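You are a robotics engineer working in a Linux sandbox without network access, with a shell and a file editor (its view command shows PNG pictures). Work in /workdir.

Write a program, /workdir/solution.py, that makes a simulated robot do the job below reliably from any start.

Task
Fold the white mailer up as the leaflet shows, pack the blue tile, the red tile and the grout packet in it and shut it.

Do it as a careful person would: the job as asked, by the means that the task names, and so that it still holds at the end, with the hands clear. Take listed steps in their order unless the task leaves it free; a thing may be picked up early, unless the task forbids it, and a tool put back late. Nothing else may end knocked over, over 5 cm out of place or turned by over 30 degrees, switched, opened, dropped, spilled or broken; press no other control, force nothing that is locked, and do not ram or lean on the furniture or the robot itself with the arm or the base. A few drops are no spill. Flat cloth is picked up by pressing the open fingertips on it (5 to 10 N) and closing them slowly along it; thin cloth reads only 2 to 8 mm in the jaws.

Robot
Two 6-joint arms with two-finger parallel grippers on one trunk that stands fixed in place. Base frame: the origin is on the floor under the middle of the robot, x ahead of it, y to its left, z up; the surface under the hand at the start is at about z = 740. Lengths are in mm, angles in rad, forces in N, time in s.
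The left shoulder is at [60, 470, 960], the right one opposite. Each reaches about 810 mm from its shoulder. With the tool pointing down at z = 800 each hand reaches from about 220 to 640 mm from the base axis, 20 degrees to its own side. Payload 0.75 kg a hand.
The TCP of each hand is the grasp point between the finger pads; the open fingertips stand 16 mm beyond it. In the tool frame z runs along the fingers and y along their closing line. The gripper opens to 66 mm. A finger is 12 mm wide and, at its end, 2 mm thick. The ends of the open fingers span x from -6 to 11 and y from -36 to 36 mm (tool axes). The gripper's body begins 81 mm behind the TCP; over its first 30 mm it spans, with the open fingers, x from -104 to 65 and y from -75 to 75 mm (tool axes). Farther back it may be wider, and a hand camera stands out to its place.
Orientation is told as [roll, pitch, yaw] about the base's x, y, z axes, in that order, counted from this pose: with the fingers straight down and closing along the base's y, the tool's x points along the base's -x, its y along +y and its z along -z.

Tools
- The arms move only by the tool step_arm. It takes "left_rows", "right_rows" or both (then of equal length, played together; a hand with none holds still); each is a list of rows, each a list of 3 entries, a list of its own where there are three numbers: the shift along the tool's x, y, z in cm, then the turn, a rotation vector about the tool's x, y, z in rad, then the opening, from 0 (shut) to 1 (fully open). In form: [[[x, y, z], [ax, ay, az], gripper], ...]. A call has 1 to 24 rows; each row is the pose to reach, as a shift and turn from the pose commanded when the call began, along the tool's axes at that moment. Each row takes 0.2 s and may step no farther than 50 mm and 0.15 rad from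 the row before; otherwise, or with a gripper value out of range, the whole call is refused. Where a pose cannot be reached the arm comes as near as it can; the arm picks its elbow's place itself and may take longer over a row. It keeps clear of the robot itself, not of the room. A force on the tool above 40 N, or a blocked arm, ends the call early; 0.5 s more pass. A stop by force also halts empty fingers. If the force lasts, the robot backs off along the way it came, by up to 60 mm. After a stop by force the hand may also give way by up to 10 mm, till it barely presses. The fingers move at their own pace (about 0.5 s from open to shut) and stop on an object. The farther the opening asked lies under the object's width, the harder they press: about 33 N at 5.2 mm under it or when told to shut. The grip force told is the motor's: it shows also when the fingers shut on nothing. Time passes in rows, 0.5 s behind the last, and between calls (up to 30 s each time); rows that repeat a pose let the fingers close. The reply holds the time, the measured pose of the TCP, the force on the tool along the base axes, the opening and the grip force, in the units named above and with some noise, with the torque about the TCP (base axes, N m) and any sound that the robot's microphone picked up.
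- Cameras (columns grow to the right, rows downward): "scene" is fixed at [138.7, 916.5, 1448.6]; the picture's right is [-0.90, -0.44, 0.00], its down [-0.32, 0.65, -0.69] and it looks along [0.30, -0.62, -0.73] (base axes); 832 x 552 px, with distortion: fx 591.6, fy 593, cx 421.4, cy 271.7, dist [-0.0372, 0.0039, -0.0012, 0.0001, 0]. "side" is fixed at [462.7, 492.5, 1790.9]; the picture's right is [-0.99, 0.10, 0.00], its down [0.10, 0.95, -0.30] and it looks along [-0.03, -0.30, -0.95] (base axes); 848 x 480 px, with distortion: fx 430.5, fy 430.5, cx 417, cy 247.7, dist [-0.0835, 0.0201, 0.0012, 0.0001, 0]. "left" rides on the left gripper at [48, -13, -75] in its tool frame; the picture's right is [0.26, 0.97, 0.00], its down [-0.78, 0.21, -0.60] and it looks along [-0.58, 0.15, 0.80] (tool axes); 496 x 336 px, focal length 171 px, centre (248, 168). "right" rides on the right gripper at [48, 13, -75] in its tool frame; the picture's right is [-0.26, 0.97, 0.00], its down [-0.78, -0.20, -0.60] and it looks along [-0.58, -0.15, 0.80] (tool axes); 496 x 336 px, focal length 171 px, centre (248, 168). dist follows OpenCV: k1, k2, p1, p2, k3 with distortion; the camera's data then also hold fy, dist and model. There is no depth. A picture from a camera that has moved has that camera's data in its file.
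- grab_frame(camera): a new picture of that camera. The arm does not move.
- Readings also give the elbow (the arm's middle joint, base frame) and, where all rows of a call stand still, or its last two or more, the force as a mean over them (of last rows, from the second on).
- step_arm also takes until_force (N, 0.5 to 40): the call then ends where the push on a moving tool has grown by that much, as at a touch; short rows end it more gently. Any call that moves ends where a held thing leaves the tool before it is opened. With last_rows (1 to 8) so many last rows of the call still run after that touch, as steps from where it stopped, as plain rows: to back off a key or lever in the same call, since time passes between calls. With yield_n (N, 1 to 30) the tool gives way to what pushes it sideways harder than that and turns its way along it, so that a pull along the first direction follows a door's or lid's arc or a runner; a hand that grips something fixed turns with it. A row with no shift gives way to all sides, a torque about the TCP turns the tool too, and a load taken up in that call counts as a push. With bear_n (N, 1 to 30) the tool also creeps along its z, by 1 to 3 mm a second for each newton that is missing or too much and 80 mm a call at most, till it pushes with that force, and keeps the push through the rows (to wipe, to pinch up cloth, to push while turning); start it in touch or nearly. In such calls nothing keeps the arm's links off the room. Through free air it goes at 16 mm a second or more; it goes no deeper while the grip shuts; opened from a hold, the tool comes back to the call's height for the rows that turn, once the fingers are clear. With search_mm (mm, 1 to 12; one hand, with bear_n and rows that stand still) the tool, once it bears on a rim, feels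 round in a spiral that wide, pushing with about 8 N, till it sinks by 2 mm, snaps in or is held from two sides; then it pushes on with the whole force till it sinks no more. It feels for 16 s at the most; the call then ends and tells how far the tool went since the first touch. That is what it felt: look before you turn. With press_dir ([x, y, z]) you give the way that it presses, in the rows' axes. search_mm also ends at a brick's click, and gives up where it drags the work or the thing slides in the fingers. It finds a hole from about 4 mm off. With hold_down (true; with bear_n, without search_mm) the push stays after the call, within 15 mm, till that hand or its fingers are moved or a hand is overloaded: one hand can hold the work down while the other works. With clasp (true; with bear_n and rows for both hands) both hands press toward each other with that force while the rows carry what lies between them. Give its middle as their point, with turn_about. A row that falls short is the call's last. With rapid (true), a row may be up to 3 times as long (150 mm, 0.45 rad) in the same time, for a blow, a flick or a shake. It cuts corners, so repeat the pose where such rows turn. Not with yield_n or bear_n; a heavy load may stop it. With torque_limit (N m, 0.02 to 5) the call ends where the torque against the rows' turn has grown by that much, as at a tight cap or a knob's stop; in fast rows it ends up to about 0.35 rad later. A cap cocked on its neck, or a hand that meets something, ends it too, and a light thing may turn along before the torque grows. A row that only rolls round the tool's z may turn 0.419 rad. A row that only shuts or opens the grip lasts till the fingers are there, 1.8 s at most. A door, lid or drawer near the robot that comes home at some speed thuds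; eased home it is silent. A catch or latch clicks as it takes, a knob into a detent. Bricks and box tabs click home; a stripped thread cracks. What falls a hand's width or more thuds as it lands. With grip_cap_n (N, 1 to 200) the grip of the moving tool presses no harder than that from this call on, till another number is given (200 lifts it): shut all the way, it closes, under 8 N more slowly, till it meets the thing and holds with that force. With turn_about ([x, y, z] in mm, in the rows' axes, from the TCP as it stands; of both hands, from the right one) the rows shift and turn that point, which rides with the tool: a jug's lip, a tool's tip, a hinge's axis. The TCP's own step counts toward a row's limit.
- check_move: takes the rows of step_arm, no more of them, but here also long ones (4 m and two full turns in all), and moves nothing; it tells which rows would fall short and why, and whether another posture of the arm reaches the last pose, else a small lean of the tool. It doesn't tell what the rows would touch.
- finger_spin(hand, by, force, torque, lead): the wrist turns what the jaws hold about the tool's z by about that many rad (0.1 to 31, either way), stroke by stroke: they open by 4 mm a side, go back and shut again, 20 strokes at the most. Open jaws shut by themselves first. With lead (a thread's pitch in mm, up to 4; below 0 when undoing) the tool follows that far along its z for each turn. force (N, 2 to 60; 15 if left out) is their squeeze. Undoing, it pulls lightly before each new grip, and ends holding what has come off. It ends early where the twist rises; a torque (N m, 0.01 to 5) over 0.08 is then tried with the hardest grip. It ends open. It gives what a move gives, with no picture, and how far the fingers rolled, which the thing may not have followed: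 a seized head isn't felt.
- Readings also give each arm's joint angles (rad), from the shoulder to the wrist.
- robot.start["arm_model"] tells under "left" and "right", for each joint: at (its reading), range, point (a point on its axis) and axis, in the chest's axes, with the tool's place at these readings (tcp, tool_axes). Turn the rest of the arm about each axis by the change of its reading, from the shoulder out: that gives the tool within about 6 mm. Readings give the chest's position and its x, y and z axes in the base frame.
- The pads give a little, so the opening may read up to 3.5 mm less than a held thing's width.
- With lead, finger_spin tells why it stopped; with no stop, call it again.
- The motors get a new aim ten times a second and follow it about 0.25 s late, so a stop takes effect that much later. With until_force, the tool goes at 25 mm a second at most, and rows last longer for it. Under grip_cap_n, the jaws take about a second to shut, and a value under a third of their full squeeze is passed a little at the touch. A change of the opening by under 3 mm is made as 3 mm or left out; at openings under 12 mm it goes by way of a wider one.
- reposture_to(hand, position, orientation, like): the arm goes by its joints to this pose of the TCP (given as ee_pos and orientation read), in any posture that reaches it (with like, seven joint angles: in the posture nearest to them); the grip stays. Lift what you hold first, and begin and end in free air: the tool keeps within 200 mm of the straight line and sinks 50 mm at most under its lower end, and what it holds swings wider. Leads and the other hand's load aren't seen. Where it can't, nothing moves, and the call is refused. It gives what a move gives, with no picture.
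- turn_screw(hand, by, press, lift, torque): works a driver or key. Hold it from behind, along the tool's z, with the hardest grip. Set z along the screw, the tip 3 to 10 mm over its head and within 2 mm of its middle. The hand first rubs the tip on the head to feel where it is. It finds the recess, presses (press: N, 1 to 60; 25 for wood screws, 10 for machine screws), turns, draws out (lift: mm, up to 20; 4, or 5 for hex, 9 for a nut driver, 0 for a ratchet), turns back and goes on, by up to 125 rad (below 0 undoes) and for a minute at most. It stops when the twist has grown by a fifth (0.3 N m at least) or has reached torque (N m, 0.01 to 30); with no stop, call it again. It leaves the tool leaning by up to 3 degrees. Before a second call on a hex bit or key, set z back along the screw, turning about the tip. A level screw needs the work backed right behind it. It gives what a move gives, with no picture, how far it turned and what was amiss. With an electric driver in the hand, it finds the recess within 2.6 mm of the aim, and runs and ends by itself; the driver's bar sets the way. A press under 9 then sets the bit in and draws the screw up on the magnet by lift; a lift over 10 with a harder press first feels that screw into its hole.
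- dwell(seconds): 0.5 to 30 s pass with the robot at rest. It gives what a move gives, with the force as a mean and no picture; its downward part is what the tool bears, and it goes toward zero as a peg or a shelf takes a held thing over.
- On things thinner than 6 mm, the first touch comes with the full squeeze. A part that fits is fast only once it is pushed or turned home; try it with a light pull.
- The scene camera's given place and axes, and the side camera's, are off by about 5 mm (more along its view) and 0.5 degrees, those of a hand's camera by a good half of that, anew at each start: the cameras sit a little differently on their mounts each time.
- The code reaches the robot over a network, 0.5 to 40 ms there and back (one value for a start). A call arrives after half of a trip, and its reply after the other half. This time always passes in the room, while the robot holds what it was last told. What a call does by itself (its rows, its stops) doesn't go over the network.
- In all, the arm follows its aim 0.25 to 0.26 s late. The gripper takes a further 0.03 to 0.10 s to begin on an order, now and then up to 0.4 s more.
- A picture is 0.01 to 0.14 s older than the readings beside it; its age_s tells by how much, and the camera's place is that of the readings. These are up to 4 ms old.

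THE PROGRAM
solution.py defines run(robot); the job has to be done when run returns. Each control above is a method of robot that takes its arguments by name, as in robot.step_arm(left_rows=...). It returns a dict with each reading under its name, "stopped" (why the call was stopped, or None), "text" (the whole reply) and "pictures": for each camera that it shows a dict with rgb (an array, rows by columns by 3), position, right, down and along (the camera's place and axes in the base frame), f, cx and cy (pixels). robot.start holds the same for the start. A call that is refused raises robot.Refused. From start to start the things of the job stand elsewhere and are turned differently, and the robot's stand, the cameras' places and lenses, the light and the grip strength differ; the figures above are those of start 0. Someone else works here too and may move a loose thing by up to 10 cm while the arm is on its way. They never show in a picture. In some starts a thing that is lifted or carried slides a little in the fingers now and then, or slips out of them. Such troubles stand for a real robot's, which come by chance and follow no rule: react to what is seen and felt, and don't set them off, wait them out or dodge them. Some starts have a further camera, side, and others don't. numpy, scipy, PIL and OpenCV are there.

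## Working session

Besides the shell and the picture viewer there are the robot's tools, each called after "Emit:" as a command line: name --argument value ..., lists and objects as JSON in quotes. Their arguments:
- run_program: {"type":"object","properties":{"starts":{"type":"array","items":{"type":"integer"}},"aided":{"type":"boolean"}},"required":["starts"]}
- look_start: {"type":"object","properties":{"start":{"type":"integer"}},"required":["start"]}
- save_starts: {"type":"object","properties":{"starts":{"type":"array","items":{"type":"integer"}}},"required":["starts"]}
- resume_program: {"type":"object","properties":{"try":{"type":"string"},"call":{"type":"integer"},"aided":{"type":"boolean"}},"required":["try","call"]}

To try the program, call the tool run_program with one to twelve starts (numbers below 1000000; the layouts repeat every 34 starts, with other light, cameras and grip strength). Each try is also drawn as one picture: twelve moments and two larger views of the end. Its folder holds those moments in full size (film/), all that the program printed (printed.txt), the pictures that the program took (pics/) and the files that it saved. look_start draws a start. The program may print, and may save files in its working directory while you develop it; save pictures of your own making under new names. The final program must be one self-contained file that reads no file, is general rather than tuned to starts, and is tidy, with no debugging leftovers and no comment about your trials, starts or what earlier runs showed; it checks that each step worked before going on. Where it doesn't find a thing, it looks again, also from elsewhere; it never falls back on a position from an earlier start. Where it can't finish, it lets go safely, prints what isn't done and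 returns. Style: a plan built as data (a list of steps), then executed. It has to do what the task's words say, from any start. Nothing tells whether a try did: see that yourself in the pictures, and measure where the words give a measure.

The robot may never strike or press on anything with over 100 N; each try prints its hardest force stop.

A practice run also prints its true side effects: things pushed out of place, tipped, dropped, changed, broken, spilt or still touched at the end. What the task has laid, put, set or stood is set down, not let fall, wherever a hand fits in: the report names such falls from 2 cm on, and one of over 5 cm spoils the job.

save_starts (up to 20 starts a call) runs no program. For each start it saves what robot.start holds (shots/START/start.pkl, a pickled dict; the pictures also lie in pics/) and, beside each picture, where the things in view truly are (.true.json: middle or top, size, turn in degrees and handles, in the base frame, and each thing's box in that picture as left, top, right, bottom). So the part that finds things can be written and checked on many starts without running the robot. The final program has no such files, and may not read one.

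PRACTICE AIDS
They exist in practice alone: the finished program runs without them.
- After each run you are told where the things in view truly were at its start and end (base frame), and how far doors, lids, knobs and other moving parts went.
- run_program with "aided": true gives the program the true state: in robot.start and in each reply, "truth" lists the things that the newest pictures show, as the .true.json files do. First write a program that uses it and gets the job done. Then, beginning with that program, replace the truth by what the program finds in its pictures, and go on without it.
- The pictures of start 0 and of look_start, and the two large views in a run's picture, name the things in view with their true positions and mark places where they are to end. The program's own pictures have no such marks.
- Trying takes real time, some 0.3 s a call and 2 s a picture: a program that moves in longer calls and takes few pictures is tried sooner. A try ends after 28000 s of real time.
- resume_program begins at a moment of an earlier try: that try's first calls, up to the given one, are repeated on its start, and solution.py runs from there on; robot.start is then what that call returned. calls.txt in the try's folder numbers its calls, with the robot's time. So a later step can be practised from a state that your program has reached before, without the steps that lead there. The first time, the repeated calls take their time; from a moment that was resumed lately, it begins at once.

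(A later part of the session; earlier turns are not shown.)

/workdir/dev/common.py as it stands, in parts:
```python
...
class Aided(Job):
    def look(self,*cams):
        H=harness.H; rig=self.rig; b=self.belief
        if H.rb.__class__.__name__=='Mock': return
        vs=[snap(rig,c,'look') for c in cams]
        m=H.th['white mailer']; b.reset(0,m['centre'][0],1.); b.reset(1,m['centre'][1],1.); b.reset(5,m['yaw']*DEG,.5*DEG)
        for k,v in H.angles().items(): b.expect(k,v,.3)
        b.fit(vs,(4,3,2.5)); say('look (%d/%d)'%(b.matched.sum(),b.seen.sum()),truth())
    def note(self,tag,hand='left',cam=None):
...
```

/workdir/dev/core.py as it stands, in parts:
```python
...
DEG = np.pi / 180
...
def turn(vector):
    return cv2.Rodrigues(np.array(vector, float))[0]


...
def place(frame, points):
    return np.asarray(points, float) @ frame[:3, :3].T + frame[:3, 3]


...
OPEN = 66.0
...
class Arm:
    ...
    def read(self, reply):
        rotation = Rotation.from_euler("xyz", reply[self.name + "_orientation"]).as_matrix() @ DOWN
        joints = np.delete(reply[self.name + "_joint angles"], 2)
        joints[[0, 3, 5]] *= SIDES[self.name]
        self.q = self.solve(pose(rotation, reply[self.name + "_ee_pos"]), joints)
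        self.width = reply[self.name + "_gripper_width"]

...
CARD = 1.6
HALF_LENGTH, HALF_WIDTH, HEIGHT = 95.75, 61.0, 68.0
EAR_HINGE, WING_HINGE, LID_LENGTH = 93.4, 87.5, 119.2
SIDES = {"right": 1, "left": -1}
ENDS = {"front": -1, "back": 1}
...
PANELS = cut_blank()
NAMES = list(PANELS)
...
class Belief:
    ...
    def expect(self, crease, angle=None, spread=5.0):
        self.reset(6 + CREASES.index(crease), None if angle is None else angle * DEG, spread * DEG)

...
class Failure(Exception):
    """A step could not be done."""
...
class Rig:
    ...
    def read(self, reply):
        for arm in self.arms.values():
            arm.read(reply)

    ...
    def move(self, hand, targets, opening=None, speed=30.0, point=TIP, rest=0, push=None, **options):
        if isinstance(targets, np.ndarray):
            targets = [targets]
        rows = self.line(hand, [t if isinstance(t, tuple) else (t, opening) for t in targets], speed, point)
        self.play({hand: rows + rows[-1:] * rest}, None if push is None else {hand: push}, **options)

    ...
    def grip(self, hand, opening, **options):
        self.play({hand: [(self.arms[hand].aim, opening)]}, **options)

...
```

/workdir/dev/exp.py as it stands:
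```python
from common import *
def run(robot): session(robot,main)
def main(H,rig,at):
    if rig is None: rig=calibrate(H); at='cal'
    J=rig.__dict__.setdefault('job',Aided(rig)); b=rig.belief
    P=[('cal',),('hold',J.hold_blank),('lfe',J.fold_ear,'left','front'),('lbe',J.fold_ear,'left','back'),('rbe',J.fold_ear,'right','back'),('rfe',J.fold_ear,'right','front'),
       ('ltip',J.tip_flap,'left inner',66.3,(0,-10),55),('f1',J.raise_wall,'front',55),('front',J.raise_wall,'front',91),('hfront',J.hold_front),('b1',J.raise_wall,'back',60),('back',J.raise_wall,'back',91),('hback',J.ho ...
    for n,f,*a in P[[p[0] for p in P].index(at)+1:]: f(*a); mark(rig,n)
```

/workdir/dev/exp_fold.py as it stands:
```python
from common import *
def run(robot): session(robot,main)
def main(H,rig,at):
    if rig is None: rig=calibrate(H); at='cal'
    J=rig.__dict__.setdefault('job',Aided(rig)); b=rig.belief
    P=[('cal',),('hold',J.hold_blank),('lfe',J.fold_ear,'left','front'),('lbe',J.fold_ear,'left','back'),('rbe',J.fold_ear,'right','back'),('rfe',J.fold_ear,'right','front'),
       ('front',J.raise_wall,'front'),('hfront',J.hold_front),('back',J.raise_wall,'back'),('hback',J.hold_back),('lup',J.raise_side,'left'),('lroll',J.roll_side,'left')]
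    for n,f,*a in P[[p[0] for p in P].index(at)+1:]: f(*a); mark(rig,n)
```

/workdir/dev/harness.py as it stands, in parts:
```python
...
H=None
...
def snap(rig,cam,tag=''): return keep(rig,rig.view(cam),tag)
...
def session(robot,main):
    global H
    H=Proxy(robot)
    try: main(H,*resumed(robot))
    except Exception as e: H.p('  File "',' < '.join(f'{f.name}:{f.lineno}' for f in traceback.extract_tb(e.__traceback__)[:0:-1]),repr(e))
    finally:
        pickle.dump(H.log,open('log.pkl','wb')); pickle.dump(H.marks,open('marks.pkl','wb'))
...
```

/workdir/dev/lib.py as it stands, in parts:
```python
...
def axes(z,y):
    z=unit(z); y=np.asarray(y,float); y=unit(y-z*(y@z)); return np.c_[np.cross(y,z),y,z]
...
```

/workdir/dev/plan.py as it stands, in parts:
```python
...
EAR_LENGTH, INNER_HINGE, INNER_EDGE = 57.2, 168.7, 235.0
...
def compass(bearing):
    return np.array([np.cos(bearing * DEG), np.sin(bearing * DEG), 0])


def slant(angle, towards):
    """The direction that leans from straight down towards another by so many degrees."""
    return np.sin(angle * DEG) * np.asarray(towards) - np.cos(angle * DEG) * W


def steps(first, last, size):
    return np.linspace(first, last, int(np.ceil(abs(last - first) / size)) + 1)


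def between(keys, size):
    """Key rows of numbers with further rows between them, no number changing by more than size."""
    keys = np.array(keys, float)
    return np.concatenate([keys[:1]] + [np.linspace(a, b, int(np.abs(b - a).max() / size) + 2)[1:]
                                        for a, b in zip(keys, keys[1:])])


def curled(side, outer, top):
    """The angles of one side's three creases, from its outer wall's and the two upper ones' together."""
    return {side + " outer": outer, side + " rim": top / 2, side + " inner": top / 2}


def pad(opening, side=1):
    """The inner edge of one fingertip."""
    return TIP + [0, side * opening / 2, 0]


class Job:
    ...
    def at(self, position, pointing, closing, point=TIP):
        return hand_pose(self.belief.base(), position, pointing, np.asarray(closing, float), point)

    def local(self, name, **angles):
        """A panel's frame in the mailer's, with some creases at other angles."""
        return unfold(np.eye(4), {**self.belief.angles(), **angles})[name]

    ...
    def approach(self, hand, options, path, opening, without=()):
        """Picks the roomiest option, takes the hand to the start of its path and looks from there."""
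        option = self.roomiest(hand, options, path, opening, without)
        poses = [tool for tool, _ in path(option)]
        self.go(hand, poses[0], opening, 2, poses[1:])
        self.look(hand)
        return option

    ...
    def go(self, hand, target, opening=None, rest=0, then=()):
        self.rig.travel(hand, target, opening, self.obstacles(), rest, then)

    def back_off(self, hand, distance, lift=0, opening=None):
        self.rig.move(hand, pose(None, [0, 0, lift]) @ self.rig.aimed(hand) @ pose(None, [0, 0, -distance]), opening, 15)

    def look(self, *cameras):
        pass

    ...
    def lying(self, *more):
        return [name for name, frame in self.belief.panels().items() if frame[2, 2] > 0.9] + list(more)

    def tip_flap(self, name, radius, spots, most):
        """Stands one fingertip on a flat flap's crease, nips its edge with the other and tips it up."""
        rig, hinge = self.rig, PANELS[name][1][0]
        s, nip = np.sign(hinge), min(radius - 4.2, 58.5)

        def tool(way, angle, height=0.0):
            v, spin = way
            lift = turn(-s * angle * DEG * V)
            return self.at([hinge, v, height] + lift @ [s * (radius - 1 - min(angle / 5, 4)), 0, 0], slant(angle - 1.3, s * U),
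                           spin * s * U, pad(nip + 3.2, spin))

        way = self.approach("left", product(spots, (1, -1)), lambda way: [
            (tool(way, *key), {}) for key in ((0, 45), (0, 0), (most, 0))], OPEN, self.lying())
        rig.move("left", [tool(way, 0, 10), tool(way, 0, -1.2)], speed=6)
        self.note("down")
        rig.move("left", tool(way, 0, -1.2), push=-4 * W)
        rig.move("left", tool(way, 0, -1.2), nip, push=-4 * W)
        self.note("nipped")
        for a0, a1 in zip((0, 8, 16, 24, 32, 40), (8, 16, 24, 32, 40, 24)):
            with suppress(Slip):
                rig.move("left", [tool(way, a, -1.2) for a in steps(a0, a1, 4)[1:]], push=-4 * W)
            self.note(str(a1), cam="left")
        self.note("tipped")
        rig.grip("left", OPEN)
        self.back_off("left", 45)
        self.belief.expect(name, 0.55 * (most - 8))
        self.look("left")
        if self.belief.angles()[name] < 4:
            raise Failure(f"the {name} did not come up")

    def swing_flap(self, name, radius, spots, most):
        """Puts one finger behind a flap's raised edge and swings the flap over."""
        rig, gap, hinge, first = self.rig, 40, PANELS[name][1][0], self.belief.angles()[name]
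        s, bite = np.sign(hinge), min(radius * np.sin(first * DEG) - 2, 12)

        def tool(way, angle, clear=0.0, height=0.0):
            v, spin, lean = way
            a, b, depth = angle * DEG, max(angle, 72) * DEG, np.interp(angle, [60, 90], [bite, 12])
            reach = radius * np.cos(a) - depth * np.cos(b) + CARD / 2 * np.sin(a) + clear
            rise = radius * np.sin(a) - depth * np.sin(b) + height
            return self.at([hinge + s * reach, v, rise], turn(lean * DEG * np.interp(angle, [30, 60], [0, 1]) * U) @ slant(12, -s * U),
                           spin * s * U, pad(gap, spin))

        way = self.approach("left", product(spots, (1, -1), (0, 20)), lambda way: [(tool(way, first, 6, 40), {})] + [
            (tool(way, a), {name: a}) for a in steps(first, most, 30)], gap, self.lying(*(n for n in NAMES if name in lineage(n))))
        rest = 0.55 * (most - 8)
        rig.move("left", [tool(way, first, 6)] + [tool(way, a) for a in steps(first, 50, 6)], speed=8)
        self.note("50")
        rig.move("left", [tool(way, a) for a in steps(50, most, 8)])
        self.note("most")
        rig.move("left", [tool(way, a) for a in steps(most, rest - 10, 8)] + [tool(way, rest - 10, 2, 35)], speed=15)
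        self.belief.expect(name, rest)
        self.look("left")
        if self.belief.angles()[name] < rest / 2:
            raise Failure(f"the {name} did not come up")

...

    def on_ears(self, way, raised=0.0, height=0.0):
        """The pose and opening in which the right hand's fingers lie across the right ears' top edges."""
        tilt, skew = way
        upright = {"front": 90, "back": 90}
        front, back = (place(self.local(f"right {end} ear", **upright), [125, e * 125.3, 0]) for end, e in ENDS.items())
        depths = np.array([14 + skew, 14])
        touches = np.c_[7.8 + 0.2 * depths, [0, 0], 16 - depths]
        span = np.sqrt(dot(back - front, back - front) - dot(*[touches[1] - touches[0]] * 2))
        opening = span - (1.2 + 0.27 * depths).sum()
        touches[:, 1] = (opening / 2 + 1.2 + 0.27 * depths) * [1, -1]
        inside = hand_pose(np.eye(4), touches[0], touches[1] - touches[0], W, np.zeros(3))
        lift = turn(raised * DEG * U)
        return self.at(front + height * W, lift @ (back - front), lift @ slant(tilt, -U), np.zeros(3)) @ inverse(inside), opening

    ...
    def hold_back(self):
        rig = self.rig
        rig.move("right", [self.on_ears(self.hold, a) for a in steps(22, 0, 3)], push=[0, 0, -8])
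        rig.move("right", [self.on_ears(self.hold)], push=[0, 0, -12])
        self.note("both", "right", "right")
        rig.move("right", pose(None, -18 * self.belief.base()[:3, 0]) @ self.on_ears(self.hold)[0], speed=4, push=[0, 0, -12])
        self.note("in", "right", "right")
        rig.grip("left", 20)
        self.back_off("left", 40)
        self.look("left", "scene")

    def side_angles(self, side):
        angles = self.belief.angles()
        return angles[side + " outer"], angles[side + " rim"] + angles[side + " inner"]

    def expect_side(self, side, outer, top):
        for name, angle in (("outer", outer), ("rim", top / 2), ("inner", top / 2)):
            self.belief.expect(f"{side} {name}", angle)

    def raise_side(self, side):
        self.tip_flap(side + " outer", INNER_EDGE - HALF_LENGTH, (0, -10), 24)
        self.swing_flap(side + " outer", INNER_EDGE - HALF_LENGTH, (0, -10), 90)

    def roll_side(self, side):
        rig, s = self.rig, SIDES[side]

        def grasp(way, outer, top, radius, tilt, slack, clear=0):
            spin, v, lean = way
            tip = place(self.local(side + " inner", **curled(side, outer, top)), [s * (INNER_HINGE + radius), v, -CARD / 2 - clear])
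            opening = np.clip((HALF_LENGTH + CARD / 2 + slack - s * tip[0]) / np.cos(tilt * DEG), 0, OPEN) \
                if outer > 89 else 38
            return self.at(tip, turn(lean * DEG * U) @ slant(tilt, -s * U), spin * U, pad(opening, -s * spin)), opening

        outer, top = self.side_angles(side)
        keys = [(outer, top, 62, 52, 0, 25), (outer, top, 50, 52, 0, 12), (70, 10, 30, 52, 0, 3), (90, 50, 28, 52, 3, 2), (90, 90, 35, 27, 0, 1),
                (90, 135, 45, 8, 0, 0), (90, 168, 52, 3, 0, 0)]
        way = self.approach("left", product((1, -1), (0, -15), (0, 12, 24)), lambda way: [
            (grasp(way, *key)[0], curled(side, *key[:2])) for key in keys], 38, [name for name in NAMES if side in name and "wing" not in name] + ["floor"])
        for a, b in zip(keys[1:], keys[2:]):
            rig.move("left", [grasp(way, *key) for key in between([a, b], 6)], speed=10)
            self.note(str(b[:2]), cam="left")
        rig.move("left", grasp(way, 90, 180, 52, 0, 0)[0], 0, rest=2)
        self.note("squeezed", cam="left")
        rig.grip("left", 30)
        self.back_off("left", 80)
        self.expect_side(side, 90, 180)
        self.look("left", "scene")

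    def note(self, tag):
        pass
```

Emit:
resume_program --try "026_start5" --call 104 --aided true

```text
start 5: the program ran to its end; ended at 312 s after 73 calls; force stops 0; side effects: sample box right back ear is still touched; sample box right front ear is still touched; picture: runs/030_start5/film.png
truly, at the start (base frame, mm): white mailer middle [388.0, 224.0, 741.0], turned -92.0 degrees; blue tile middle [483.0, -228.0, 757.0], turned -29.0 degrees; white mailer inside top [392.0, 223.0, 742.0], turned -92.0 degrees; red tile middle [528.0, -156.0, 757.0], turned -29.0 degrees; grout packet middle [572.0, -84.0, 758.0], turned -34.0 degrees; sample board middle [528.0, -156.0, 744.0], turned -31.0 degrees; white mailer right inner wall middle [380.0, 22.0, 741.0], turned to 0.0 degrees (shut 90.0, open 0.0); white mailer right front ear middle [290.0, 106.0, 741.0], turned to -0.0 degrees (shut 90.0, open 0.0); white mailer front wall middle [293.0, 227.0, 741.0], turned to 0.0 degrees (shut 90.0, open 0.0); white mailer right outer wall middle [383.0, 94.0, 741.0], turned to 0.0 degrees (shut 90.0, open 0.0); white mailer right wall top middle [381.0, 57.0, 741.0], turned to 0.0 degrees (shut 90.0, open 0.0); white mailer right back ear middle [477.0, 99.0, 741.0], turned to 0.0 degrees (shut 90.0, open 0.0); white mailer back wall middle [483.0, 220.0, 741.0], turned to -0.0 degrees (shut 90.0, open 0.0); white mailer left front ear middle [299.0, 348.0, 741.0], turned to -0.0 degrees (shut 90.0, open 0.0); white mailer left outer wall middle [392.0, 353.0, 741.0], turned to -0.0 degrees (shut 90.0, open 0.0); white mailer left wall top middle [394.0, 390.0, 741.0], turned to 0.0 degrees (shut 90.0, open 0.0)
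truly, at the end (base frame, mm): white mailer middle [390.0, 224.0, 741.0], turned -93.0 degrees; blue tile middle [483.0, -228.0, 757.0], turned -29.0 degrees; white mailer inside top [394.0, 224.0, 742.0], turned -93.0 degrees; red tile middle [528.0, -156.0, 757.0], turned -29.0 degrees; grout packet middle [572.0, -84.0, 758.0], turned -34.0 degrees; white mailer right back ear middle [420.0, 139.0, 773.0], turned to 111.1 degrees (shut 90.0, open 0.0); white mailer right front ear middle [350.0, 136.0, 775.0], turned to 96.3 degrees (shut 90.0, open 0.0); white mailer left front ear middle [359.0, 326.0, 774.0], turned to 75.2 degrees (shut 90.0, open 0.0); white mailer left back ear middle [429.0, 323.0, 773.0], turned to 75.5 degrees (shut 90.0, open 0.0); white mailer left lid wing middle [453.0, 334.0, 870.0], turned to 0.2 degrees (shut 90.0, open 0.0); white mailer right lid wing middle [442.0, 108.0, 870.0], turned to 0.2 degrees (shut 90.0, open 0.0); white mailer right outer wall middle [384.0, 94.0, 741.0], turned to 0.0 degrees (shut 90.0, open 0.0); white mailer left outer wall middle [396.0, 354.0, 741.0], turned to 0.1 degrees (shut 90.0, open 0.0); white mailer back wall middle [450.0, 221.0, 775.0], turned to 91.7 degrees (shut 90.0, open 0.0); white mailer lid middle [447.0, 221.0, 869.0], turned to -0.2 degrees (shut 90.0, open 0.0); white mailer left wall top middle [398.0, 390.0, 741.0], turned to -1.1 degrees (shut 90.0, open 0.0)
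truly, parts that move: white mailer right inner wall turns from 90 (shut) to 0 (open) degrees: 0 at the start, 0 to 0.3 on the way, 0.3 at the end; white mailer right front ear turns from 90 (shut) to 0 (open) degrees: -0 at the start, -0 to 96.3 on the way, 96.3 at the end; white mailer front wall turns from 90 (shut) to 0 (open) degrees: 0 at the start, 0 to 91.7 on the way, 91.7 at the end; white mailer right outer wall turns from 90 (shut) to 0 (open) degrees: 0 at the start, 0 to 0.1 on the way, 0 at the end; white mailer right wall top turns from 90 (shut) to 0 (open) degrees: 0 at the start, -0.3 to 0 on the way, -0.1 at the end; white mailer right back ear turns from 90 (shut) to 0 (open) degrees: 0 at the start, 0 to 111.1 on the way, 111.1 at the end; white mailer back wall turns from 90 (shut) to 0 (open) degrees: -0 at the start, -0 to 91.7 on the way, 91.7 at the end; white mailer left front ear turns from 90 (shut) to 0 (open) degrees: -0 at the start, -0 to 78 on the way, 75.2 at the end
```

```bash
cd /workdir; N=110 ./last 6 .5 | cut -c1-170
```

```text
12:19
104 resumed 026_start5 rfe 0.2
104 chose 6 (0, 1)
106 look (96/96) | T 389 224 741 -93 t0 rfe=74 rbe=74 lfe=75 lbe=75
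107 down at [-203.1   -0.7    1.1] miss [-0.   0.7 -1.6] g 65.9 F [-1  1 10] | T 389 224 741 -93 t0 rfe=74 rbe=74 lfe=75 lbe=75
109 nipped at [-203.4   -0.5    1. ] miss [ 0.3  0.5 -1.5] g 61.6 F [-1 -4 14] | T 389 224 741 -93 t0 rfe=74 rbe=74 lfe=75 lbe=75
111 8 at [-203.1   -0.5    5.8] miss [ 1.9  0.5 -1.7] g 61.2 F [ -2 -10  11] | T 389 224 741 -93 t0 rfe=74 rbe=74 li=7 lfe=75 lbe=75
113 16 at [-201.8   -0.5   10.6] miss [ 3.3  0.5 -2.5] g 61.2 F [ -5 -10  16] | T 389 224 741 -93 t0 rfe=74 rbe=74 li=15 lfe=75 lbe=75
115 24 at [-199.9   -0.2   15.1] miss [ 3.6  0.2 -3.3] g 61.2 F [ -5 -13  21] | T 389 224 741 -93 t0 rfe=74 rbe=74 li=23 lfe=75 lbe=75
117 32 at [-196.4   -0.1   16.9] miss [ 2.2  0.1 -1.4] g 56.6 F [ -4 -10  16] | T 389 224 741 -93 t0 rfe=74 rbe=74 lr=-2 li=2 lfe=75 lbe=75
119 40 at [-194.1    0.1   20. ] miss [ 2.5 -0.1 -1.1] g 56.6 F [ -5 -10  16] | T 389 224 741 -93 t0 rfe=74 rbe=74 lr=-2 li=2 lfe=75 lbe=75
121 24 at [-198.6    0.2   13.8] miss [ 2.4 -0.2 -2. ] g 57.3 F [1 4 3] | T 389 224 741 -93 t0 rfe=74 rbe=74 lr=-2 li=3 lfe=75 lbe=75
121 tipped at [-198.6    0.2   13.8] miss [ 2.4 -0.2 -2. ] g 57.3 F [1 4 3] | T 389 224 741 -93 t0 rfe=74 rbe=74 lr=-2 li=3 lfe=75 lbe=75
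124 look (106/108) | T 389 224 741 -93 t0 rfe=74 rbe=74 lr=-2 li=6 lfe=75 lbe=75
124 MARK ltip t=241 real 29
124 chose 14 (-7, -1)
126 look (242/257) | T 389 224 741 -93 t0 rfe=74 rbe=74 lr=-1 li=6 lfe=75
128 gripped at [-100.5 -108.9   33.1] miss [-1.7  1.   0.2] g 0.8 F [ 0 -4  2] | T 389 224 741 -93 t0 rfe=74 rbe=74 lr=-1 li=6 lfe=78 lbe=75
130 most at [-101.4  -63.6   58.5] miss [-0.7  2.2 -0.5] g 0.8 F [  0 -10   4] | T 389 224 741 -93 t0 F=53 rfe=74 rbe=74 lr=-1 li=6 lfe=76 lbe=75
135 look (372/388) | T 389 224 741 -93 t0 F=24 rfe=74 rbe=74 lr=-1 li=6 lfe=75 lbe=75
135 MARK f1 t=256 real 53
135 chose 9 (0, -1)
138 look (203/207) | T 389 224 741 -93 t0 F=24 rfe=74 rbe=74 lr=-1 li=6 lfe=75
140 gripped at [-102.1  -91.2   50.6] miss [ 0.1  0.3 -1.1] g 0.8 F [-2 -7  3] | T 389 224 741 -93 t0 F=24 rfe=74 rbe=74 lr=-1 li=6 lfe=75 lbe=75
142 most at [-102.2  -26.8   48.2] miss [ 0.2 -0.9 -0.9] g 0.8 F [-2 -7  4] | T 390 224 741 -93 t0 F=90 rfe=74 rbe=74 lr=-1 li=6 lfe=75 lbe=75
142 MARK front t=271 real 75
142 chose 12 (62, 15)
145 look (180/192) | T 390 224 741 -93 t0 F=91 rfe=74 rbe=74 lr=-1 li=6 lfe=75 lbe=75
146 touch at [79.8  5.  80.5] miss [ 0.2  0.5 -2.5] g 44.9 F [ 8 -4  6] | T 390 224 741 -93 t0 F=91 rfe=75 rbe=74 lr=-1 li=6 lfe=75 lbe=75
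148 pressed at [79.6  6.2 78.4] miss [ 0.4 -0.7 -0.4] g 44.1 F [ 8 -4 15] | T 389 224 741 -93 t0 F=91 rfe=76 rbe=74 lr=-1 li=6 lfe=75 lbe=75
151 look (146/155) | T 389 224 741 -93 t0 F=92 rfe=76 rbe=74 lr=-1 li=6 lfe=75 lbe=75
151 MARK hfront t=282 real 92
151 chose 32 (0, -1)
153 look (168/176) | T 389 224 741 -93 t0 F=92 rfe=76 rbe=74 lbe=75
155 gripped at [-102.8  106.4   34.7] miss [ 0.6  1.7 -1.5] g 0.8 F [ 3 20  0] | T 389 224 741 -93 t0 F=92 rfe=76 rbe=74 lr=-1 lbe=75
157 most at [-101.7   56.1   58.1] miss [-0.5  0.3 -0.4] g 0.8 F [ 2  7 -2] | T 390 224 741 -93 t0 F=92 B=58 rfe=76 rbe=74 lr=-1 lfe=75 lbe=76
162 look (158/359) | T 390 224 741 -93 t0 F=92 rfe=76 rbe=74 lr=-1 lfe=75 lbe=75
162 MARK b1 t=296 real 116
162 chose 9 (-7, -1)
164 look (179/188) | T 390 224 741 -93 t0 F=92 B=18 rfe=76 rbe=74 lbe=75
166 gripped at [-102.3   94.3   46.5] miss [ 0.2  1.2 -0.1] g 0.8 F [ -2 -16   3] | T 390 224 741 -93 t0 F=92 B=18 rfe=76 rbe=74 lr=-1 lbe=75
168 most at [-102.2   26.8   47.3] miss [ 0.1  0.9 -0. ] g 0.8 F [-1  2  4] | T 390 224 741 -93 t0 B=90 rfe=76 rbe=74 lr=-1 lfe=75 lbe=75
168 MARK back t=305 real 131
171 both at [79.9  9.7 64. ] miss [-0.4 -1.4 -0.5] g 44.5 F [-2 -1 15] | T 390 224 741 -93 t0 B=91 rfe=74 rbe=80 lr=-1 lfe=75 lbe=76
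173 in at [64.2 11.6 63.3] miss [-2.7 -3.3  0.3] g 44.9 F [ 8 -5 19] | T 390 224 741 -93 t0 B=91 rfe=95 rbe=110 lr=-1 lfe=75 lbe=76
177 look (373/426) | T 390 224 741 -93 t0 B=92 rfe=96 rbe=111 lr=-1 lfe=75 lbe=76
177 MARK hback t=312 real 144
```

```bash
cd /workdir
cd dev; python3 - <<'E'
s=open('plan.py').read()
s=s.replace('''        for a0, a1 in zip((0, 8, 16, 24, 32, 40), (8, 16, 24, 32, 40, 24)):
            with suppress(Slip):
                rig.move("left", [tool(way, a, -1.2) for a in steps(a0, a1, 4)[1:]], push=-4 * W)
            self.note(str(a1), cam="left")
''','''        with suppress(Slip):
            rig.move("left", [tool(way, a, -1.2) for a in np.r_[steps(0, most, 4), steps(most, 0.6 * most, 4)[1:]]],
                     push=-4 * W)
''').replace("radius - 1 - min(angle / 5, 4)","radius - 1 - min(angle / 10, 2)").replace('        self.note("down")\n','')
a=s.index('    def swing_flap'); b=s.index('    def on_ears')
s=s[:a]+'''    def swing_flap(self, name, edge, spots, goal):
        """Puts one finger behind a flap's raised edge and swings it over, till its creases have the goal's angles."""
        rig, gap, s, first = self.rig, 40, np.sign(edge), self.belief.angles()

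        def angles(share):
            return {crease: first[crease] + share * (goal[crease] - first[crease]) for crease in goal}

        def tool(way, share, clear=0.0, height=0.0):
            v, spin, lean = way
            angle = sum(angles(share).values())
            lie = max(angle, 72) * DEG
            tip = place(self.local(name, **angles(share)), [edge, v, -CARD / 2]) + [s * clear, 0, height] \\
                - np.interp(angle, [60, 90], [bite, 12]) * np.array([s * np.cos(lie), 0, np.sin(lie)])
            return self.at(tip, turn(lean * DEG * np.interp(angle, [30, 60], [0, 1]) * U) @ slant(12, -s * U),
                           spin * s * U, pad(gap, spin))

        bite, total = min(place(self.local(name), [edge, 0, 0])[2] - 2.5, 12), sum(goal.values())
        way = self.approach("left", product(spots, (1, -1), (0, 20)), lambda way: [(tool(way, 0, 6, 40), {})] + [
            (tool(way, share), angles(share)) for share in steps(0, 1, 30 / total)], gap, self.lying(*goal))
        rest = {crease: 0.55 * (angle - 8) for crease, angle in goal.items()}
        back = np.interp(sum(rest.values()) - 6, [sum(angles(0).values()), total], [0, 1])
        rig.move("left", [tool(way, 0, 6)] + [tool(way, share) for share in steps(0, 0.25, 0.05)], speed=8)
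        rig.move("left", [tool(way, share) for share in steps(0.25, 1, 0.06)])
        self.note("most")
        rig.move("left", [tool(way, share) for share in steps(1, back, 0.06)] + [tool(way, back, 4, 35)], speed=15)
        for crease in goal:
            self.belief.expect(crease, rest[crease])
        self.look("left")
        if sum(self.belief.angles()[crease] - rest[crease] / 2 for crease in goal) < 0:
            raise Failure(f"the {name} did not come up")

    def fold_ear(self, side, end):
        ear, spots = f"{side} {end} ear", ENDS[end] * np.array([88, 78, 100])
        self.tip_flap(ear, EAR_LENGTH, spots, 40)
        self.swing_flap(ear, SIDES[side] * (EAR_HINGE + EAR_LENGTH), spots, {ear: 146})

'''+s[b:]
a=s.index('    def raise_side'); b=s.index('    def note(')
s=s[:a]+'''    def raise_side(self, side):
        self.tip_flap(side + " inner", INNER_EDGE - INNER_HINGE, (0, -10), 22)
        self.swing_flap(side + " inner", SIDES[side] * INNER_EDGE, (0, -10), curled(side, 28, 28))

    def roll_side(self, side):
        rig, s = self.rig, SIDES[side]

        def grasp(way, outer, top, radius, tilt, opening, clear=0):
            spin, v, lean = way
            frame = self.local(side + " inner", **curled(side, outer, top))
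            lie = max(outer + top, 114 - tilt) * DEG
            tip = place(frame, [s * INNER_EDGE, v, -CARD / 2]) - (INNER_EDGE - INNER_HINGE - radius) * np.array([s * np.cos(lie), 0, np.sin(lie)])
            thick = 2.3 * (outer + top < 180 - tilt)
            if outer > 89:
                opening = np.clip((HALF_LENGTH + CARD / 2 + 1 - s * tip[0]) / np.cos(tilt * DEG) - thick, 0, OPEN)
            return self.at(tip + s * clear * U, turn(lean * DEG * U) @ slant(tilt, -s * U), spin * U, pad(opening + 2 * thick, -s * spin)), opening

        outer, top = self.side_angles(side)
        keys = [(outer, top, 38, 46, 0, 25), (outer, top, 38, 46, 0, 0), (35, 32, 38, 46, 0, 0), (60, 45, 38, 46, 25, 0), (88, 58, 38, 46, 38, 0), (90, 60, 38, 46, 40, 0), (90, 90, 38, 27, 0, 0),
                (90, 135, 45, 8, 0, 0), (90, 168, 52, 3, 0, 0)]
        way = self.approach("left", product((1, -1), (0, -15), (0, 12, 24)), lambda way: [
            (grasp(way, *key)[0], curled(side, *key[:2])) for key in keys], 0, [name for name in NAMES if side in name and "wing" not in name] + ["floor"])
        for a, b in zip(keys, keys[1:]):
            rig.move("left", [grasp(way, *key) for key in between([a, b], 6)], speed=10)
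            self.note(str(np.round(b[:2])), cam="left")
        rig.move("left", grasp(way, 90, 180, 52, 0, 0)[0], 0, rest=2)
        self.note("squeezed", cam="left")
        rig.grip("left", 30)
        self.back_off("left", 80)
        self.expect_side(side, 90, 180)
        self.look("left", "scene")

'''+s[b:]
open('plan.py','w').write(s)
s=open('exp.py').read()
s=s.replace("J.tip_flap,'left inner',66.3,(0,-10),55","J.raise_side,'left'").replace("J.hold_back)]","J.hold_back),('lroll',J.roll_side,'left')]")
open('exp.py','w').write(s)
E
W=-50 python3 dry.py 5 26 rfe | cut -c1-190 | tail -16
```

```text
(1, 0, 0) no posture 1.95 [-0.8 -0.8 -0.9 -0.9 -1.  -1.  -0.7 -0.2 -0.1] [1.1 1.1 1.1 1.1 1.  1.  0.8 0.7 0.7] [-2.1 -2.1 -2.3 -2.3 -2.3 -2.3 -2.8  3.   2.8]
(1, 0, 12) no posture 2.06 [-0.9 -1.  -1.  -1.1 -1.2 -1.2 -0.9 -0.1  0.1] [1.  1.  1.  1.  0.9 0.9 0.5 0.4 0.4] [-1.8 -1.8 -2.  -2.  -2.  -2.  -2.4  2.9  2.6]
(1, 0, 24) [ 5.  5. 60. 46. 12. 11. 20. 13.  5.] [ 91. -60.  69.] [-27. 293. 202.]
(1, -15, 0) no posture 2.01 [-0.8 -0.8 -0.9 -0.9 -1.1 -1.1 -0.7 -0.2 -0.1] [1.1 1.1 1.1 1.1 1.  1.  0.7 0.7 0.6] [-2.1 -2.  -2.2 -2.3 -2.3 -2.3 -2.7  3.   2.8]
(1, -15, 12) no posture 2.11 [-0.9 -1.  -1.  -1.1 -1.3 -1.3 -1.  -0.1  0.1] [1.  1.  1.  1.  0.9 0.9 0.5 0.4 0.4] [-1.7 -1.7 -1.9 -2.  -2.  -2.  -2.4  2.9  2.6]
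(1, -15, 24) [ 5.  5. 52. 55. 26. 25. 20.  0. -4.] [-75. -60.  60.] [-21.  16. -40.]
(-1, 0, 0) [ 23.  23.  50.  31.  -4.  -8. -19. -20. -21.] [-90.  59. 150.] [ -56.   -5. -115.]
(-1, 0, 12) [ 18.  18.  56.  40.   6.   1.  -8. -22. -21.] [-100.   58.  180.] [ -83.    4. -114.]
(-1, 0, 24) [14. 14. 60. 44. 17. 12.  8. -3. -2.] [-100.   58.  180.] [-112.    4.  -88.]
(-1, -15, 0) [ 23.  23.  60.  43.  -4.  -8. -19. -20. -21.] [-90.  59. 150.] [ -71.   -5. -115.]
(-1, -15, 12) [ 18.  18.  60.  53.   8.   3.  -5. -18. -18.] [-88.  58. 176.] [ -97.   -8. -106.]
(-1, -15, 24) [14. 14. 60. 58. 21. 16. 13.  4. -2.] [-70. -60.  69.] [ 23. -22. -48.]
  ! go:102 left gap 5 body -3 jump 0.12 [-0.4  0.   2.2  2.  -1.1  0.3] [0.5 0.6 2.5 2.7 0.2 1.7]
  ! roll_side:285 left gap 5 body -3 jump 0.02 [ 0.4  0.6  2.2  1.9 -1.   1.7] [ 0.5  0.6  2.2  2.  -0.9  1.7]
  ! roll_side:285 left gap 5 body -3 jump 0.03 [ 0.3  0.4  2.2  1.9 -0.9  1.5] [ 0.4  0.6  2.3  1.9 -0.9  1.7]
dry ok t=342
```

```bash
cd /workdir/dev; cp exp.py exp_fold.py; cat > exp.py <<'E'
from common import *
def run(robot): session(robot,main)
def main(H,rig,at):
    J=rig.job; b=rig.belief
    def tool(a,c=0): return J.at(place(J.local('lid',lid=a),[-30,225,2+c]),slant(np.interp(a,[-60,0],[15,42]),V),U*-1)
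    J.go('left',tool(0,15),0,0,[tool(-90)])
    last=0
    for a in (-20,-40,-60,-80):
        rig.move('left',[tool(x) for x in steps(last,a,5)]); last=a
        J.note(str(a),cam='side')
        if H.angles().get('lid',a)>a+12: break
    rig.move('left',[tool(x) for x in steps(last,0,5)]); J.note('back',cam='side'); J.note('back',cam='scene')
E
python3 dry.py 5 30 hback
```

```text
call 177
  ! go:102 left gap 36 body 120 jump 0.64 [-0.9 -0.7  2.2 -2.3 -0.8 -0.5] [-0.4  0.1  2.7  0.4  0.7  1.8]
dry ok t=325
```

Emit:
resume_program --try "030_start5" --call 177 --aided true

```text
start 5: the program ran to its end; ended at 333 s after 13 calls; force stops 0; side effects: sample box right back ear is still touched; sample box right front ear is still touched; picture: runs/031_start5/film.png
truly, at the start (base frame, mm): white mailer middle [388.0, 224.0, 741.0], turned -92.0 degrees; blue tile middle [483.0, -228.0, 757.0], turned -29.0 degrees; white mailer inside top [392.0, 223.0, 742.0], turned -92.0 degrees; red tile middle [528.0, -156.0, 757.0], turned -29.0 degrees; grout packet middle [572.0, -84.0, 758.0], turned -34.0 degrees; sample board middle [528.0, -156.0, 744.0], turned -31.0 degrees; white mailer right inner wall middle [380.0, 22.0, 741.0], turned to 0.0 degrees (shut 90.0, open 0.0); white mailer right front ear middle [290.0, 106.0, 741.0], turned to -0.0 degrees (shut 90.0, open 0.0); white mailer front wall middle [293.0, 227.0, 741.0], turned to 0.0 degrees (shut 90.0, open 0.0); white mailer right outer wall middle [383.0, 94.0, 741.0], turned to 0.0 degrees (shut 90.0, open 0.0); white mailer right wall top middle [381.0, 57.0, 741.0], turned to 0.0 degrees (shut 90.0, open 0.0); white mailer right back ear middle [477.0, 99.0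, 741.0], turned to 0.0 degrees (shut 90.0, open 0.0); white mailer back wall middle [483.0, 220.0, 741.0], turned to -0.0 degrees (shut 90.0, open 0.0); white mailer left front ear middle [299.0, 348.0, 741.0], turned to -0.0 degrees (shut 90.0, open 0.0); white mailer left outer wall middle [392.0, 353.0, 741.0], turned to -0.0 degrees (shut 90.0, open 0.0); white mailer left wall top middle [394.0, 390.0, 741.0], turned to 0.0 degrees (shut 90.0, open 0.0)
truly, at the end (base frame, mm): white mailer middle [390.0, 224.0, 741.0], turned -93.0 degrees; blue tile middle [483.0, -228.0, 757.0], turned -29.0 degrees; white mailer inside top [394.0, 224.0, 742.0], turned -93.0 degrees; red tile middle [528.0, -156.0, 757.0], turned -29.0 degrees; grout packet middle [572.0, -84.0, 758.0], turned -34.0 degrees; white mailer right back ear middle [421.0, 139.0, 773.0], turned to 112.2 degrees (shut 90.0, open 0.0); white mailer right front ear middle [351.0, 136.0, 774.0], turned to 97.1 degrees (shut 90.0, open 0.0); white mailer lid middle [488.0, 219.0, 855.0], turned to -42.0 degrees (shut 90.0, open 0.0); white mailer right outer wall middle [384.0, 94.0, 741.0], turned to 0.0 degrees (shut 90.0, open 0.0); white mailer back wall middle [450.0, 221.0, 775.0], turned to 91.7 degrees (shut 90.0, open 0.0); white mailer right lid wing middle [483.0, 106.0, 856.0], turned to 0.2 degrees (shut 90.0, open 0.0); white mailer front wall middle [328.0, 227.0, 775.0], turned to 87.9 degrees (shut 90.0, open 0.0); white mailer tuck flap middle [547.0, 216.0, 924.0], turned to -0.9 degrees (shut 90.0, open 0.0); white mailer right wall top middle [382.0, 58.0, 741.0], turned to -0.1 degrees (shut 90.0, open 0.0); white mailer left lid wing middle [494.0, 332.0, 856.0], turned to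 0.2 degrees (shut 90.0, open 0.0); white mailer right inner wall middle [380.0, 22.0, 741.0], turned to 0.3 degrees (shut 90.0, open 0.0)
truly, parts that move: white mailer right inner wall turns from 90 (shut) to 0 (open) degrees: 0 at the start, 0 to 0.3 on the way, 0.3 at the end; white mailer right front ear turns from 90 (shut) to 0 (open) degrees: -0 at the start, -0 to 97.1 on the way, 97.1 at the end; white mailer front wall turns from 90 (shut) to 0 (open) degrees: 0 at the start, 0 to 91.7 on the way, 87.9 at the end; white mailer right outer wall turns from 90 (shut) to 0 (open) degrees: 0 at the start, 0 to 0.1 on the way, 0 at the end; white mailer right wall top turns from 90 (shut) to 0 (open) degrees: 0 at the start, -0.3 to 0 on the way, -0.1 at the end; white mailer right back ear turns from 90 (shut) to 0 (open) degrees: 0 at the start, 0 to 112.2 on the way, 112.2 at the end; white mailer back wall turns from 90 (shut) to 0 (open) degrees: -0 at the start, -0 to 91.7 on the way, 91.7 at the end; white mailer left front ear turns from 90 (shut) to 0 (open) degrees: -0 at the start, -0 to 78 on the way, 75.2 at the end
```

```bash
cd /workdir; N=110 ./last 3 .5 | cut -c1-170
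```

```text
12:30
177 resumed 030_start5 hback 0.9
181 -20 at [-26.8  85.  159.6] miss [-3.2  2.1  1. ] g 0.0 F [-4 -7  0] | T 390 224 741 -93 t0 F=88 B=92 L=-21 T=-1 rfe=97 rbe=112
183 -40 at [-26.7 114.1 144.6] miss [-3.3  2.7  0.8] g 0.0 F [ -5 -10  -1] | T 390 224 741 -93 t0 F=88 B=92 L=-40 T=-1 rfe=97 rbe=112
185 -60 at [-26.4 137.5 121.5] miss [-3.6  2.  -0.5] g 0.0 F [ -5 -11   0] | T 390 224 741 -93 t0 F=88 B=92 L=-60 T=-1 rfe=97 rbe=112
187 -80 at [-26.9 150.7  91. ] miss [-3.1  1.8 -0.7] g 0.0 F [ -4 -10   3] | T 390 224 741 -93 t0 F=88 B=92 L=-79 T=-1 rfe=97 rbe=112
189 back at [-30.6  52.8 164.7] miss [ 0.6  1.1 -0. ] g 0.0 F [ 7  7 -3] | T 390 224 741 -93 t0 F=88 B=92 L=-42 T=-1 rfe=97 rbe=112
190 back at [-30.6  52.8 164.7] miss [ 0.6  1.1 -0. ] g 0.0 F [ 7  7 -3] | T 390 224 741 -93 t0 F=88 B=92 L=-42 T=-1 rfe=97 rbe=112
```

```bash
cd /workdir
cd dev; python3 - <<'E'
s=open('plan.py').read()
s=s.replace('''    def side_angles''','''    def lay_lid_back(self):
        rig, first, most = self.rig, self.belief.angles()["lid"], -85

        def tool(way, angle, clear=0):
            u, closing, tilt = way
            return self.at(place(self.local("lid", lid=angle), [u, 225, 2 + clear]),
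                           slant(np.interp(angle, [-60, 0], [15, tilt]), V), compass(closing))

        way = self.approach("left", product((-30,), (180, 0, 90, 270), (42, 55)), lambda way: [(tool(way, first, 15), {})] + [
            (tool(way, a), {"lid": a}) for a in steps(first, most, 30)], 0, ["lid"])
        rig.move("left", [tool(way, a) for a in np.r_[steps(first, most, 6), steps(most, 0.4 * most, 5)]])
        self.belief.expect("lid", 0.53 * most)
        self.back_off("left", 40)
        self.look("left", "scene")

    def side_angles''').replace("push=[0, 0, -12]","push=[0, 0, -16]")
open('plan.py','w').write(s)
s=open('exp_fold.py').read()
s=s.replace("('lroll'","('lid',J.lay_lid_back),('lroll'")
open('exp.py','w').write(s)
s=open('common.py').read()
s=s.replace("vs=[snap(rig,c,'look') for c in cams]","vs=[]; A={}\n        for c in cams: vs.append(snap(rig,c,'look')); A.update(H.angles())").replace("for k,v in H.angles().items(): b.expect(k,v,.3)\n        b.fit","for k,v in A.items(): b.expect(k,v,.3)\n        b.fit")
open('common.py','w').write(s)
E
W=-50 python3 dry.py 5 26 rfe | cut -c1-190 | tail -16
```

```text
(-30, 90, 55) [21.  7. 10. 14. 18.] [-20.  58. 188.] [-7. 20.  4.]
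(-30, 270, 42) [17.  4.  8. 13. 18.] [-41.  58. 188.] [ -8. -17.  -0.]
(-30, 270, 55) [21.  7. 10. 14. 18.] [-41.  58. 188.] [ -8. -20.   4.]
(1, 0, 0) no posture 1.95 [-0.8 -0.8 -0.9 -0.9 -1.  -1.  -0.7 -0.2 -0.1] [1.1 1.1 1.1 1.1 1.  1.  0.8 0.7 0.7] [-2.1 -2.1 -2.3 -2.3 -2.3 -2.3 -2.8  3.   2.8]
(1, 0, 12) no posture 2.06 [-0.9 -1.  -1.  -1.1 -1.2 -1.2 -0.9 -0.1  0.1] [1.  1.  1.  1.  0.9 0.9 0.5 0.4 0.4] [-1.8 -1.8 -2.  -2.  -2.  -2.  -2.4  2.9  2.6]
(1, 0, 24) [ 5.  5. 60. 60. 45. 43. 32. 13.  5.] [ 91. -60.  69.] [-27. 293. 202.]
(1, -15, 0) no posture 2.01 [-0.8 -0.8 -0.9 -0.9 -1.1 -1.1 -0.7 -0.2 -0.1] [1.1 1.1 1.1 1.1 1.  1.  0.7 0.7 0.6] [-2.1 -2.  -2.2 -2.3 -2.3 -2.3 -2.7  3.   2.8]
(1, -15, 12) no posture 2.11 [-0.9 -1.  -1.  -1.1 -1.3 -1.3 -1.  -0.1  0.1] [1.  1.  1.  1.  0.9 0.9 0.5 0.4 0.4] [-1.7 -1.7 -1.9 -2.  -2.  -2.  -2.4  2.9  2.6]
(1, -15, 24) [ 5.  5. 52. 60. 35. 32. 20.  0. -4.] [-75. -60.  60.] [-21.  16. -40.]
(-1, 0, 0) [23. 23. 60. 59. 15. 11.  8.  6. -5.] [-88. 113. 124.] [-110.   -6.  -90.]
(-1, 0, 12) [18. 18. 60. 60. 34. 30. 36. 30. 22.] [ 91. -60.  69.] [  49. -287.  208.]
(-1, 0, 24) [14. 14. 60. 60. 48. 43. 37. 17.  8.] [-91. -60.  69.] [ 34.  -3. -56.]
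(-1, -15, 0) [23. 23. 60. 60. 23. 20. 19. 15.  3.] [-120.  106.  116.] [-118.   26.  -84.]
(-1, -15, 12) [18. 18. 60. 60. 40. 38. 33. 17. 10.] [-91. -60.  69.] [ 36.  -1. -43.]
(-1, -15, 24) [14. 14. 60. 60. 41. 39. 29.  4. -2.] [-70. -60.  69.] [ 22. -22. -48.]
dry ok t=359
```

Emit:
resume_program --try "026_start5" --call 104 --aided true

```text
start 5: the program ran to its end; ended at 241 s after 9 calls; force stops 0; side effects: sample box right inner is still touched; picture: runs/032_start5/film.png
truly, at the start (base frame, mm): white mailer middle [388.0, 224.0, 741.0], turned -92.0 degrees; blue tile middle [483.0, -228.0, 757.0], turned -29.0 degrees; white mailer inside top [392.0, 223.0, 742.0], turned -92.0 degrees; red tile middle [528.0, -156.0, 757.0], turned -29.0 degrees; grout packet middle [572.0, -84.0, 758.0], turned -34.0 degrees; sample board middle [528.0, -156.0, 744.0], turned -31.0 degrees; white mailer right inner wall middle [380.0, 22.0, 741.0], turned to 0.0 degrees (shut 90.0, open 0.0); white mailer right front ear middle [290.0, 106.0, 741.0], turned to -0.0 degrees (shut 90.0, open 0.0); white mailer front wall middle [293.0, 227.0, 741.0], turned to 0.0 degrees (shut 90.0, open 0.0); white mailer right outer wall middle [383.0, 94.0, 741.0], turned to 0.0 degrees (shut 90.0, open 0.0); white mailer right wall top middle [381.0, 57.0, 741.0], turned to 0.0 degrees (shut 90.0, open 0.0); white mailer right back ear middle [477.0, 99.0, 741.0], turned to 0.0 degrees (shut 90.0, open 0.0); white mailer back wall middle [483.0, 220.0, 741.0], turned to -0.0 degrees (shut 90.0, open 0.0); white mailer left front ear middle [299.0, 348.0, 741.0], turned to -0.0 degrees (shut 90.0, open 0.0); white mailer left outer wall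 middle [392.0, 353.0, 741.0], turned to -0.0 degrees (shut 90.0, open 0.0); white mailer left wall top middle [394.0, 390.0, 741.0], turned to 0.0 degrees (shut 90.0, open 0.0)
truly, at the end (base frame, mm): white mailer middle [389.0, 224.0, 741.0], turned -93.0 degrees; blue tile middle [483.0, -228.0, 757.0], turned -29.0 degrees; white mailer inside top [393.0, 223.0, 742.0], turned -93.0 degrees; red tile middle [528.0, -156.0, 757.0], turned -29.0 degrees; grout packet middle [572.0, -84.0, 758.0], turned -34.0 degrees; white mailer right inner wall middle [380.0, 22.0, 741.0], turned to 0.3 degrees (shut 90.0, open 0.0); white mailer right wall top middle [382.0, 57.0, 741.0], turned to -0.3 degrees (shut 90.0, open 0.0); white mailer left inner wall middle [399.0, 425.0, 742.0], turned to 3.0 degrees (shut 90.0, open 0.0); white mailer left wall top middle [397.0, 390.0, 741.0], turned to -1.5 degrees (shut 90.0, open 0.0); white mailer right outer wall middle [383.0, 94.0, 741.0], turned to -0.0 degrees (shut 90.0, open 0.0); white mailer left outer wall middle [395.0, 353.0, 741.0], turned to 0.1 degrees (shut 90.0, open 0.0); white mailer left front ear middle [301.0, 328.0, 767.0], turned to 74.8 degrees (shut 90.0, open 0.0); white mailer left back ear middle [487.0, 320.0, 767.0], turned to 75.0 degrees (shut 90.0, open 0.0); white mailer right back ear middle [478.0, 118.0, 767.0], turned to 74.0 degrees (shut 90.0, open 0.0); white mailer right front ear middle [291.0, 127.0, 767.0], turned to 74.1 degrees (shut 90.0, open 0.0); white mailer right lid wing middle [574.0, 102.0, 741.0], turned to 0.1 degrees (shut 90.0, open 0.0)
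truly, parts that move: white mailer right inner wall turns from 90 (shut) to 0 (open) degrees: 0 at the start, 0 to 0.3 on the way, 0.3 at the end; white mailer right front ear turns from 90 (shut) to 0 (open) degrees: -0 at the start, -0 to 74.1 on the way, 74.1 at the end; white mailer front wall turns from 90 (shut) to 0 (open) degrees: 0 at the start, 0 to 0 on the way, 0 at the end; white mailer right outer wall turns from 90 (shut) to 0 (open) degrees: 0 at the start, 0 to 0 on the way, -0 at the end; white mailer right wall top turns from 90 (shut) to 0 (open) degrees: 0 at the start, -0.3 to 0 on the way, -0.3 at the end; white mailer right back ear turns from 90 (shut) to 0 (open) degrees: 0 at the start, 0 to 74 on the way, 74 at the end; white mailer back wall turns from 90 (shut) to 0 (open) degrees: -0 at the start, -0 to -0 on the way, -0 at the end; white mailer left front ear turns from 90 (shut) to 0 (open) degrees: -0 at the start, -0 to 74.8 on the way, 74.8 at the end
```

```bash
cd /workdir; N=110 ./last 6 .5 | cut -c1-170 | grep -v "chose\|gripped"
```

```text
12:33
104 resumed 026_start5 rfe 0.2
106 look (107/107) | T 389 224 741 -93 t0 rfe=74 rbe=74 lfe=75 lbe=75
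109 nipped at [-202.8  -10.     1. ] miss [-0.4  0.  -1.5] g 62.8 F [ 0 -4 16] | T 389 224 741 -93 t0 rfe=74 rbe=74 li=1 lfe=75 lbe=75
110 tipped at [-202.    -9.5    8.6] miss [ 1.2 -0.5 -1.6] g 57.7 F [1 6 1] | T 389 224 741 -93 t0 rfe=74 rbe=74 lr=-2 li=2 lfe=75 lbe=75
113 look (107/107) | T 389 224 741 -93 t0 rfe=74 rbe=74 lr=-2 li=3 lfe=75 lbe=75
  File " tip_flap:149 < raise_side:278 < main:8 Failure('the left inner did not come up')
```

```bash
cd /workdir/dev; python3 - <<'E'
s=open('plan.py').read()
a=s.index('    def tip_flap'); b=s.index('    def swing_flap')
s=s[:a]+'''    def tip_flap(self, name, radius, spots, most):
        """Stands one fingertip on a flat flap's crease, nips its edge with the other and tips it up."""
        rig, hinge = self.rig, PANELS[name][1][0]
        s, span, level = np.sign(hinge), min(radius, 60), -1.3

        def tool(way, angle, height=0.0, roll=0.0):
            v, spin = way
            lift = turn(-s * angle * DEG * V)
            return self.at([hinge, v, height] + lift @ [s * radius, 0, 0], slant(angle + level + roll, s * U),
                           spin * s * U, pad(span, spin))

        def feel(roll, finger):
            rig.move("left", tool(way, 0, -1.5 + max(roll, 0), roll), push=-4 * W, rest=1)
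            return place(rig.tool("left"), pad(OPEN, finger * way[1]))[2]

        way = self.approach("left", product(spots, (1, -1)), lambda way: [
            (tool(way, *key), {}) for key in ((0, 45), (0, 0), (most, 0))], OPEN, self.lying())
        rig.move("left", [tool(way, 0, 10, -2), tool(way, 0, 0, -2)], speed=6)
        table, card = feel(-2, 1), feel(2, -1)
        level = -np.clip(card - table - 0.1, 0.3, 2.7) / OPEN / DEG
        self.note(f"felt {table:.2f} {card:.2f}")
        rig.move("left", tool(way, 0, -1.2), push=-4 * W)
        rig.move("left", tool(way, 0, -1.2), span - 7, push=-4 * W, rest=3, grip_cap_n=8)
        self.note("nipped %.2f %.2f" % tuple(place(rig.tool("left"), pad(rig.arms["left"].width, finger * way[1]))[2] for finger in (1, -1)))
        with suppress(Slip):
            rig.move("left", [tool(way, a, -1.2) for a in np.r_[steps(0, most, 4), steps(most, 0.6 * most, 4)[1:]]],
                     push=-4 * W)
        self.note("tipped", cam="left")
        rig.grip("left", OPEN, grip_cap_n=200)
        self.back_off("left", 45)
        self.belief.expect(name, 0.55 * (most - 8))
        self.look("left")
        if self.belief.angles()[name] < 4:
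            raise Failure(f"the {name} did not come up")

'''+s[b:]
s=s.replace("(0, -10), 22)","(0, -10), 30)")
open('plan.py','w').write(s)
E
python3 dry.py 5 26 rfe | cut -c1-190 | tail -1
```

```text
dry ok t=362
```

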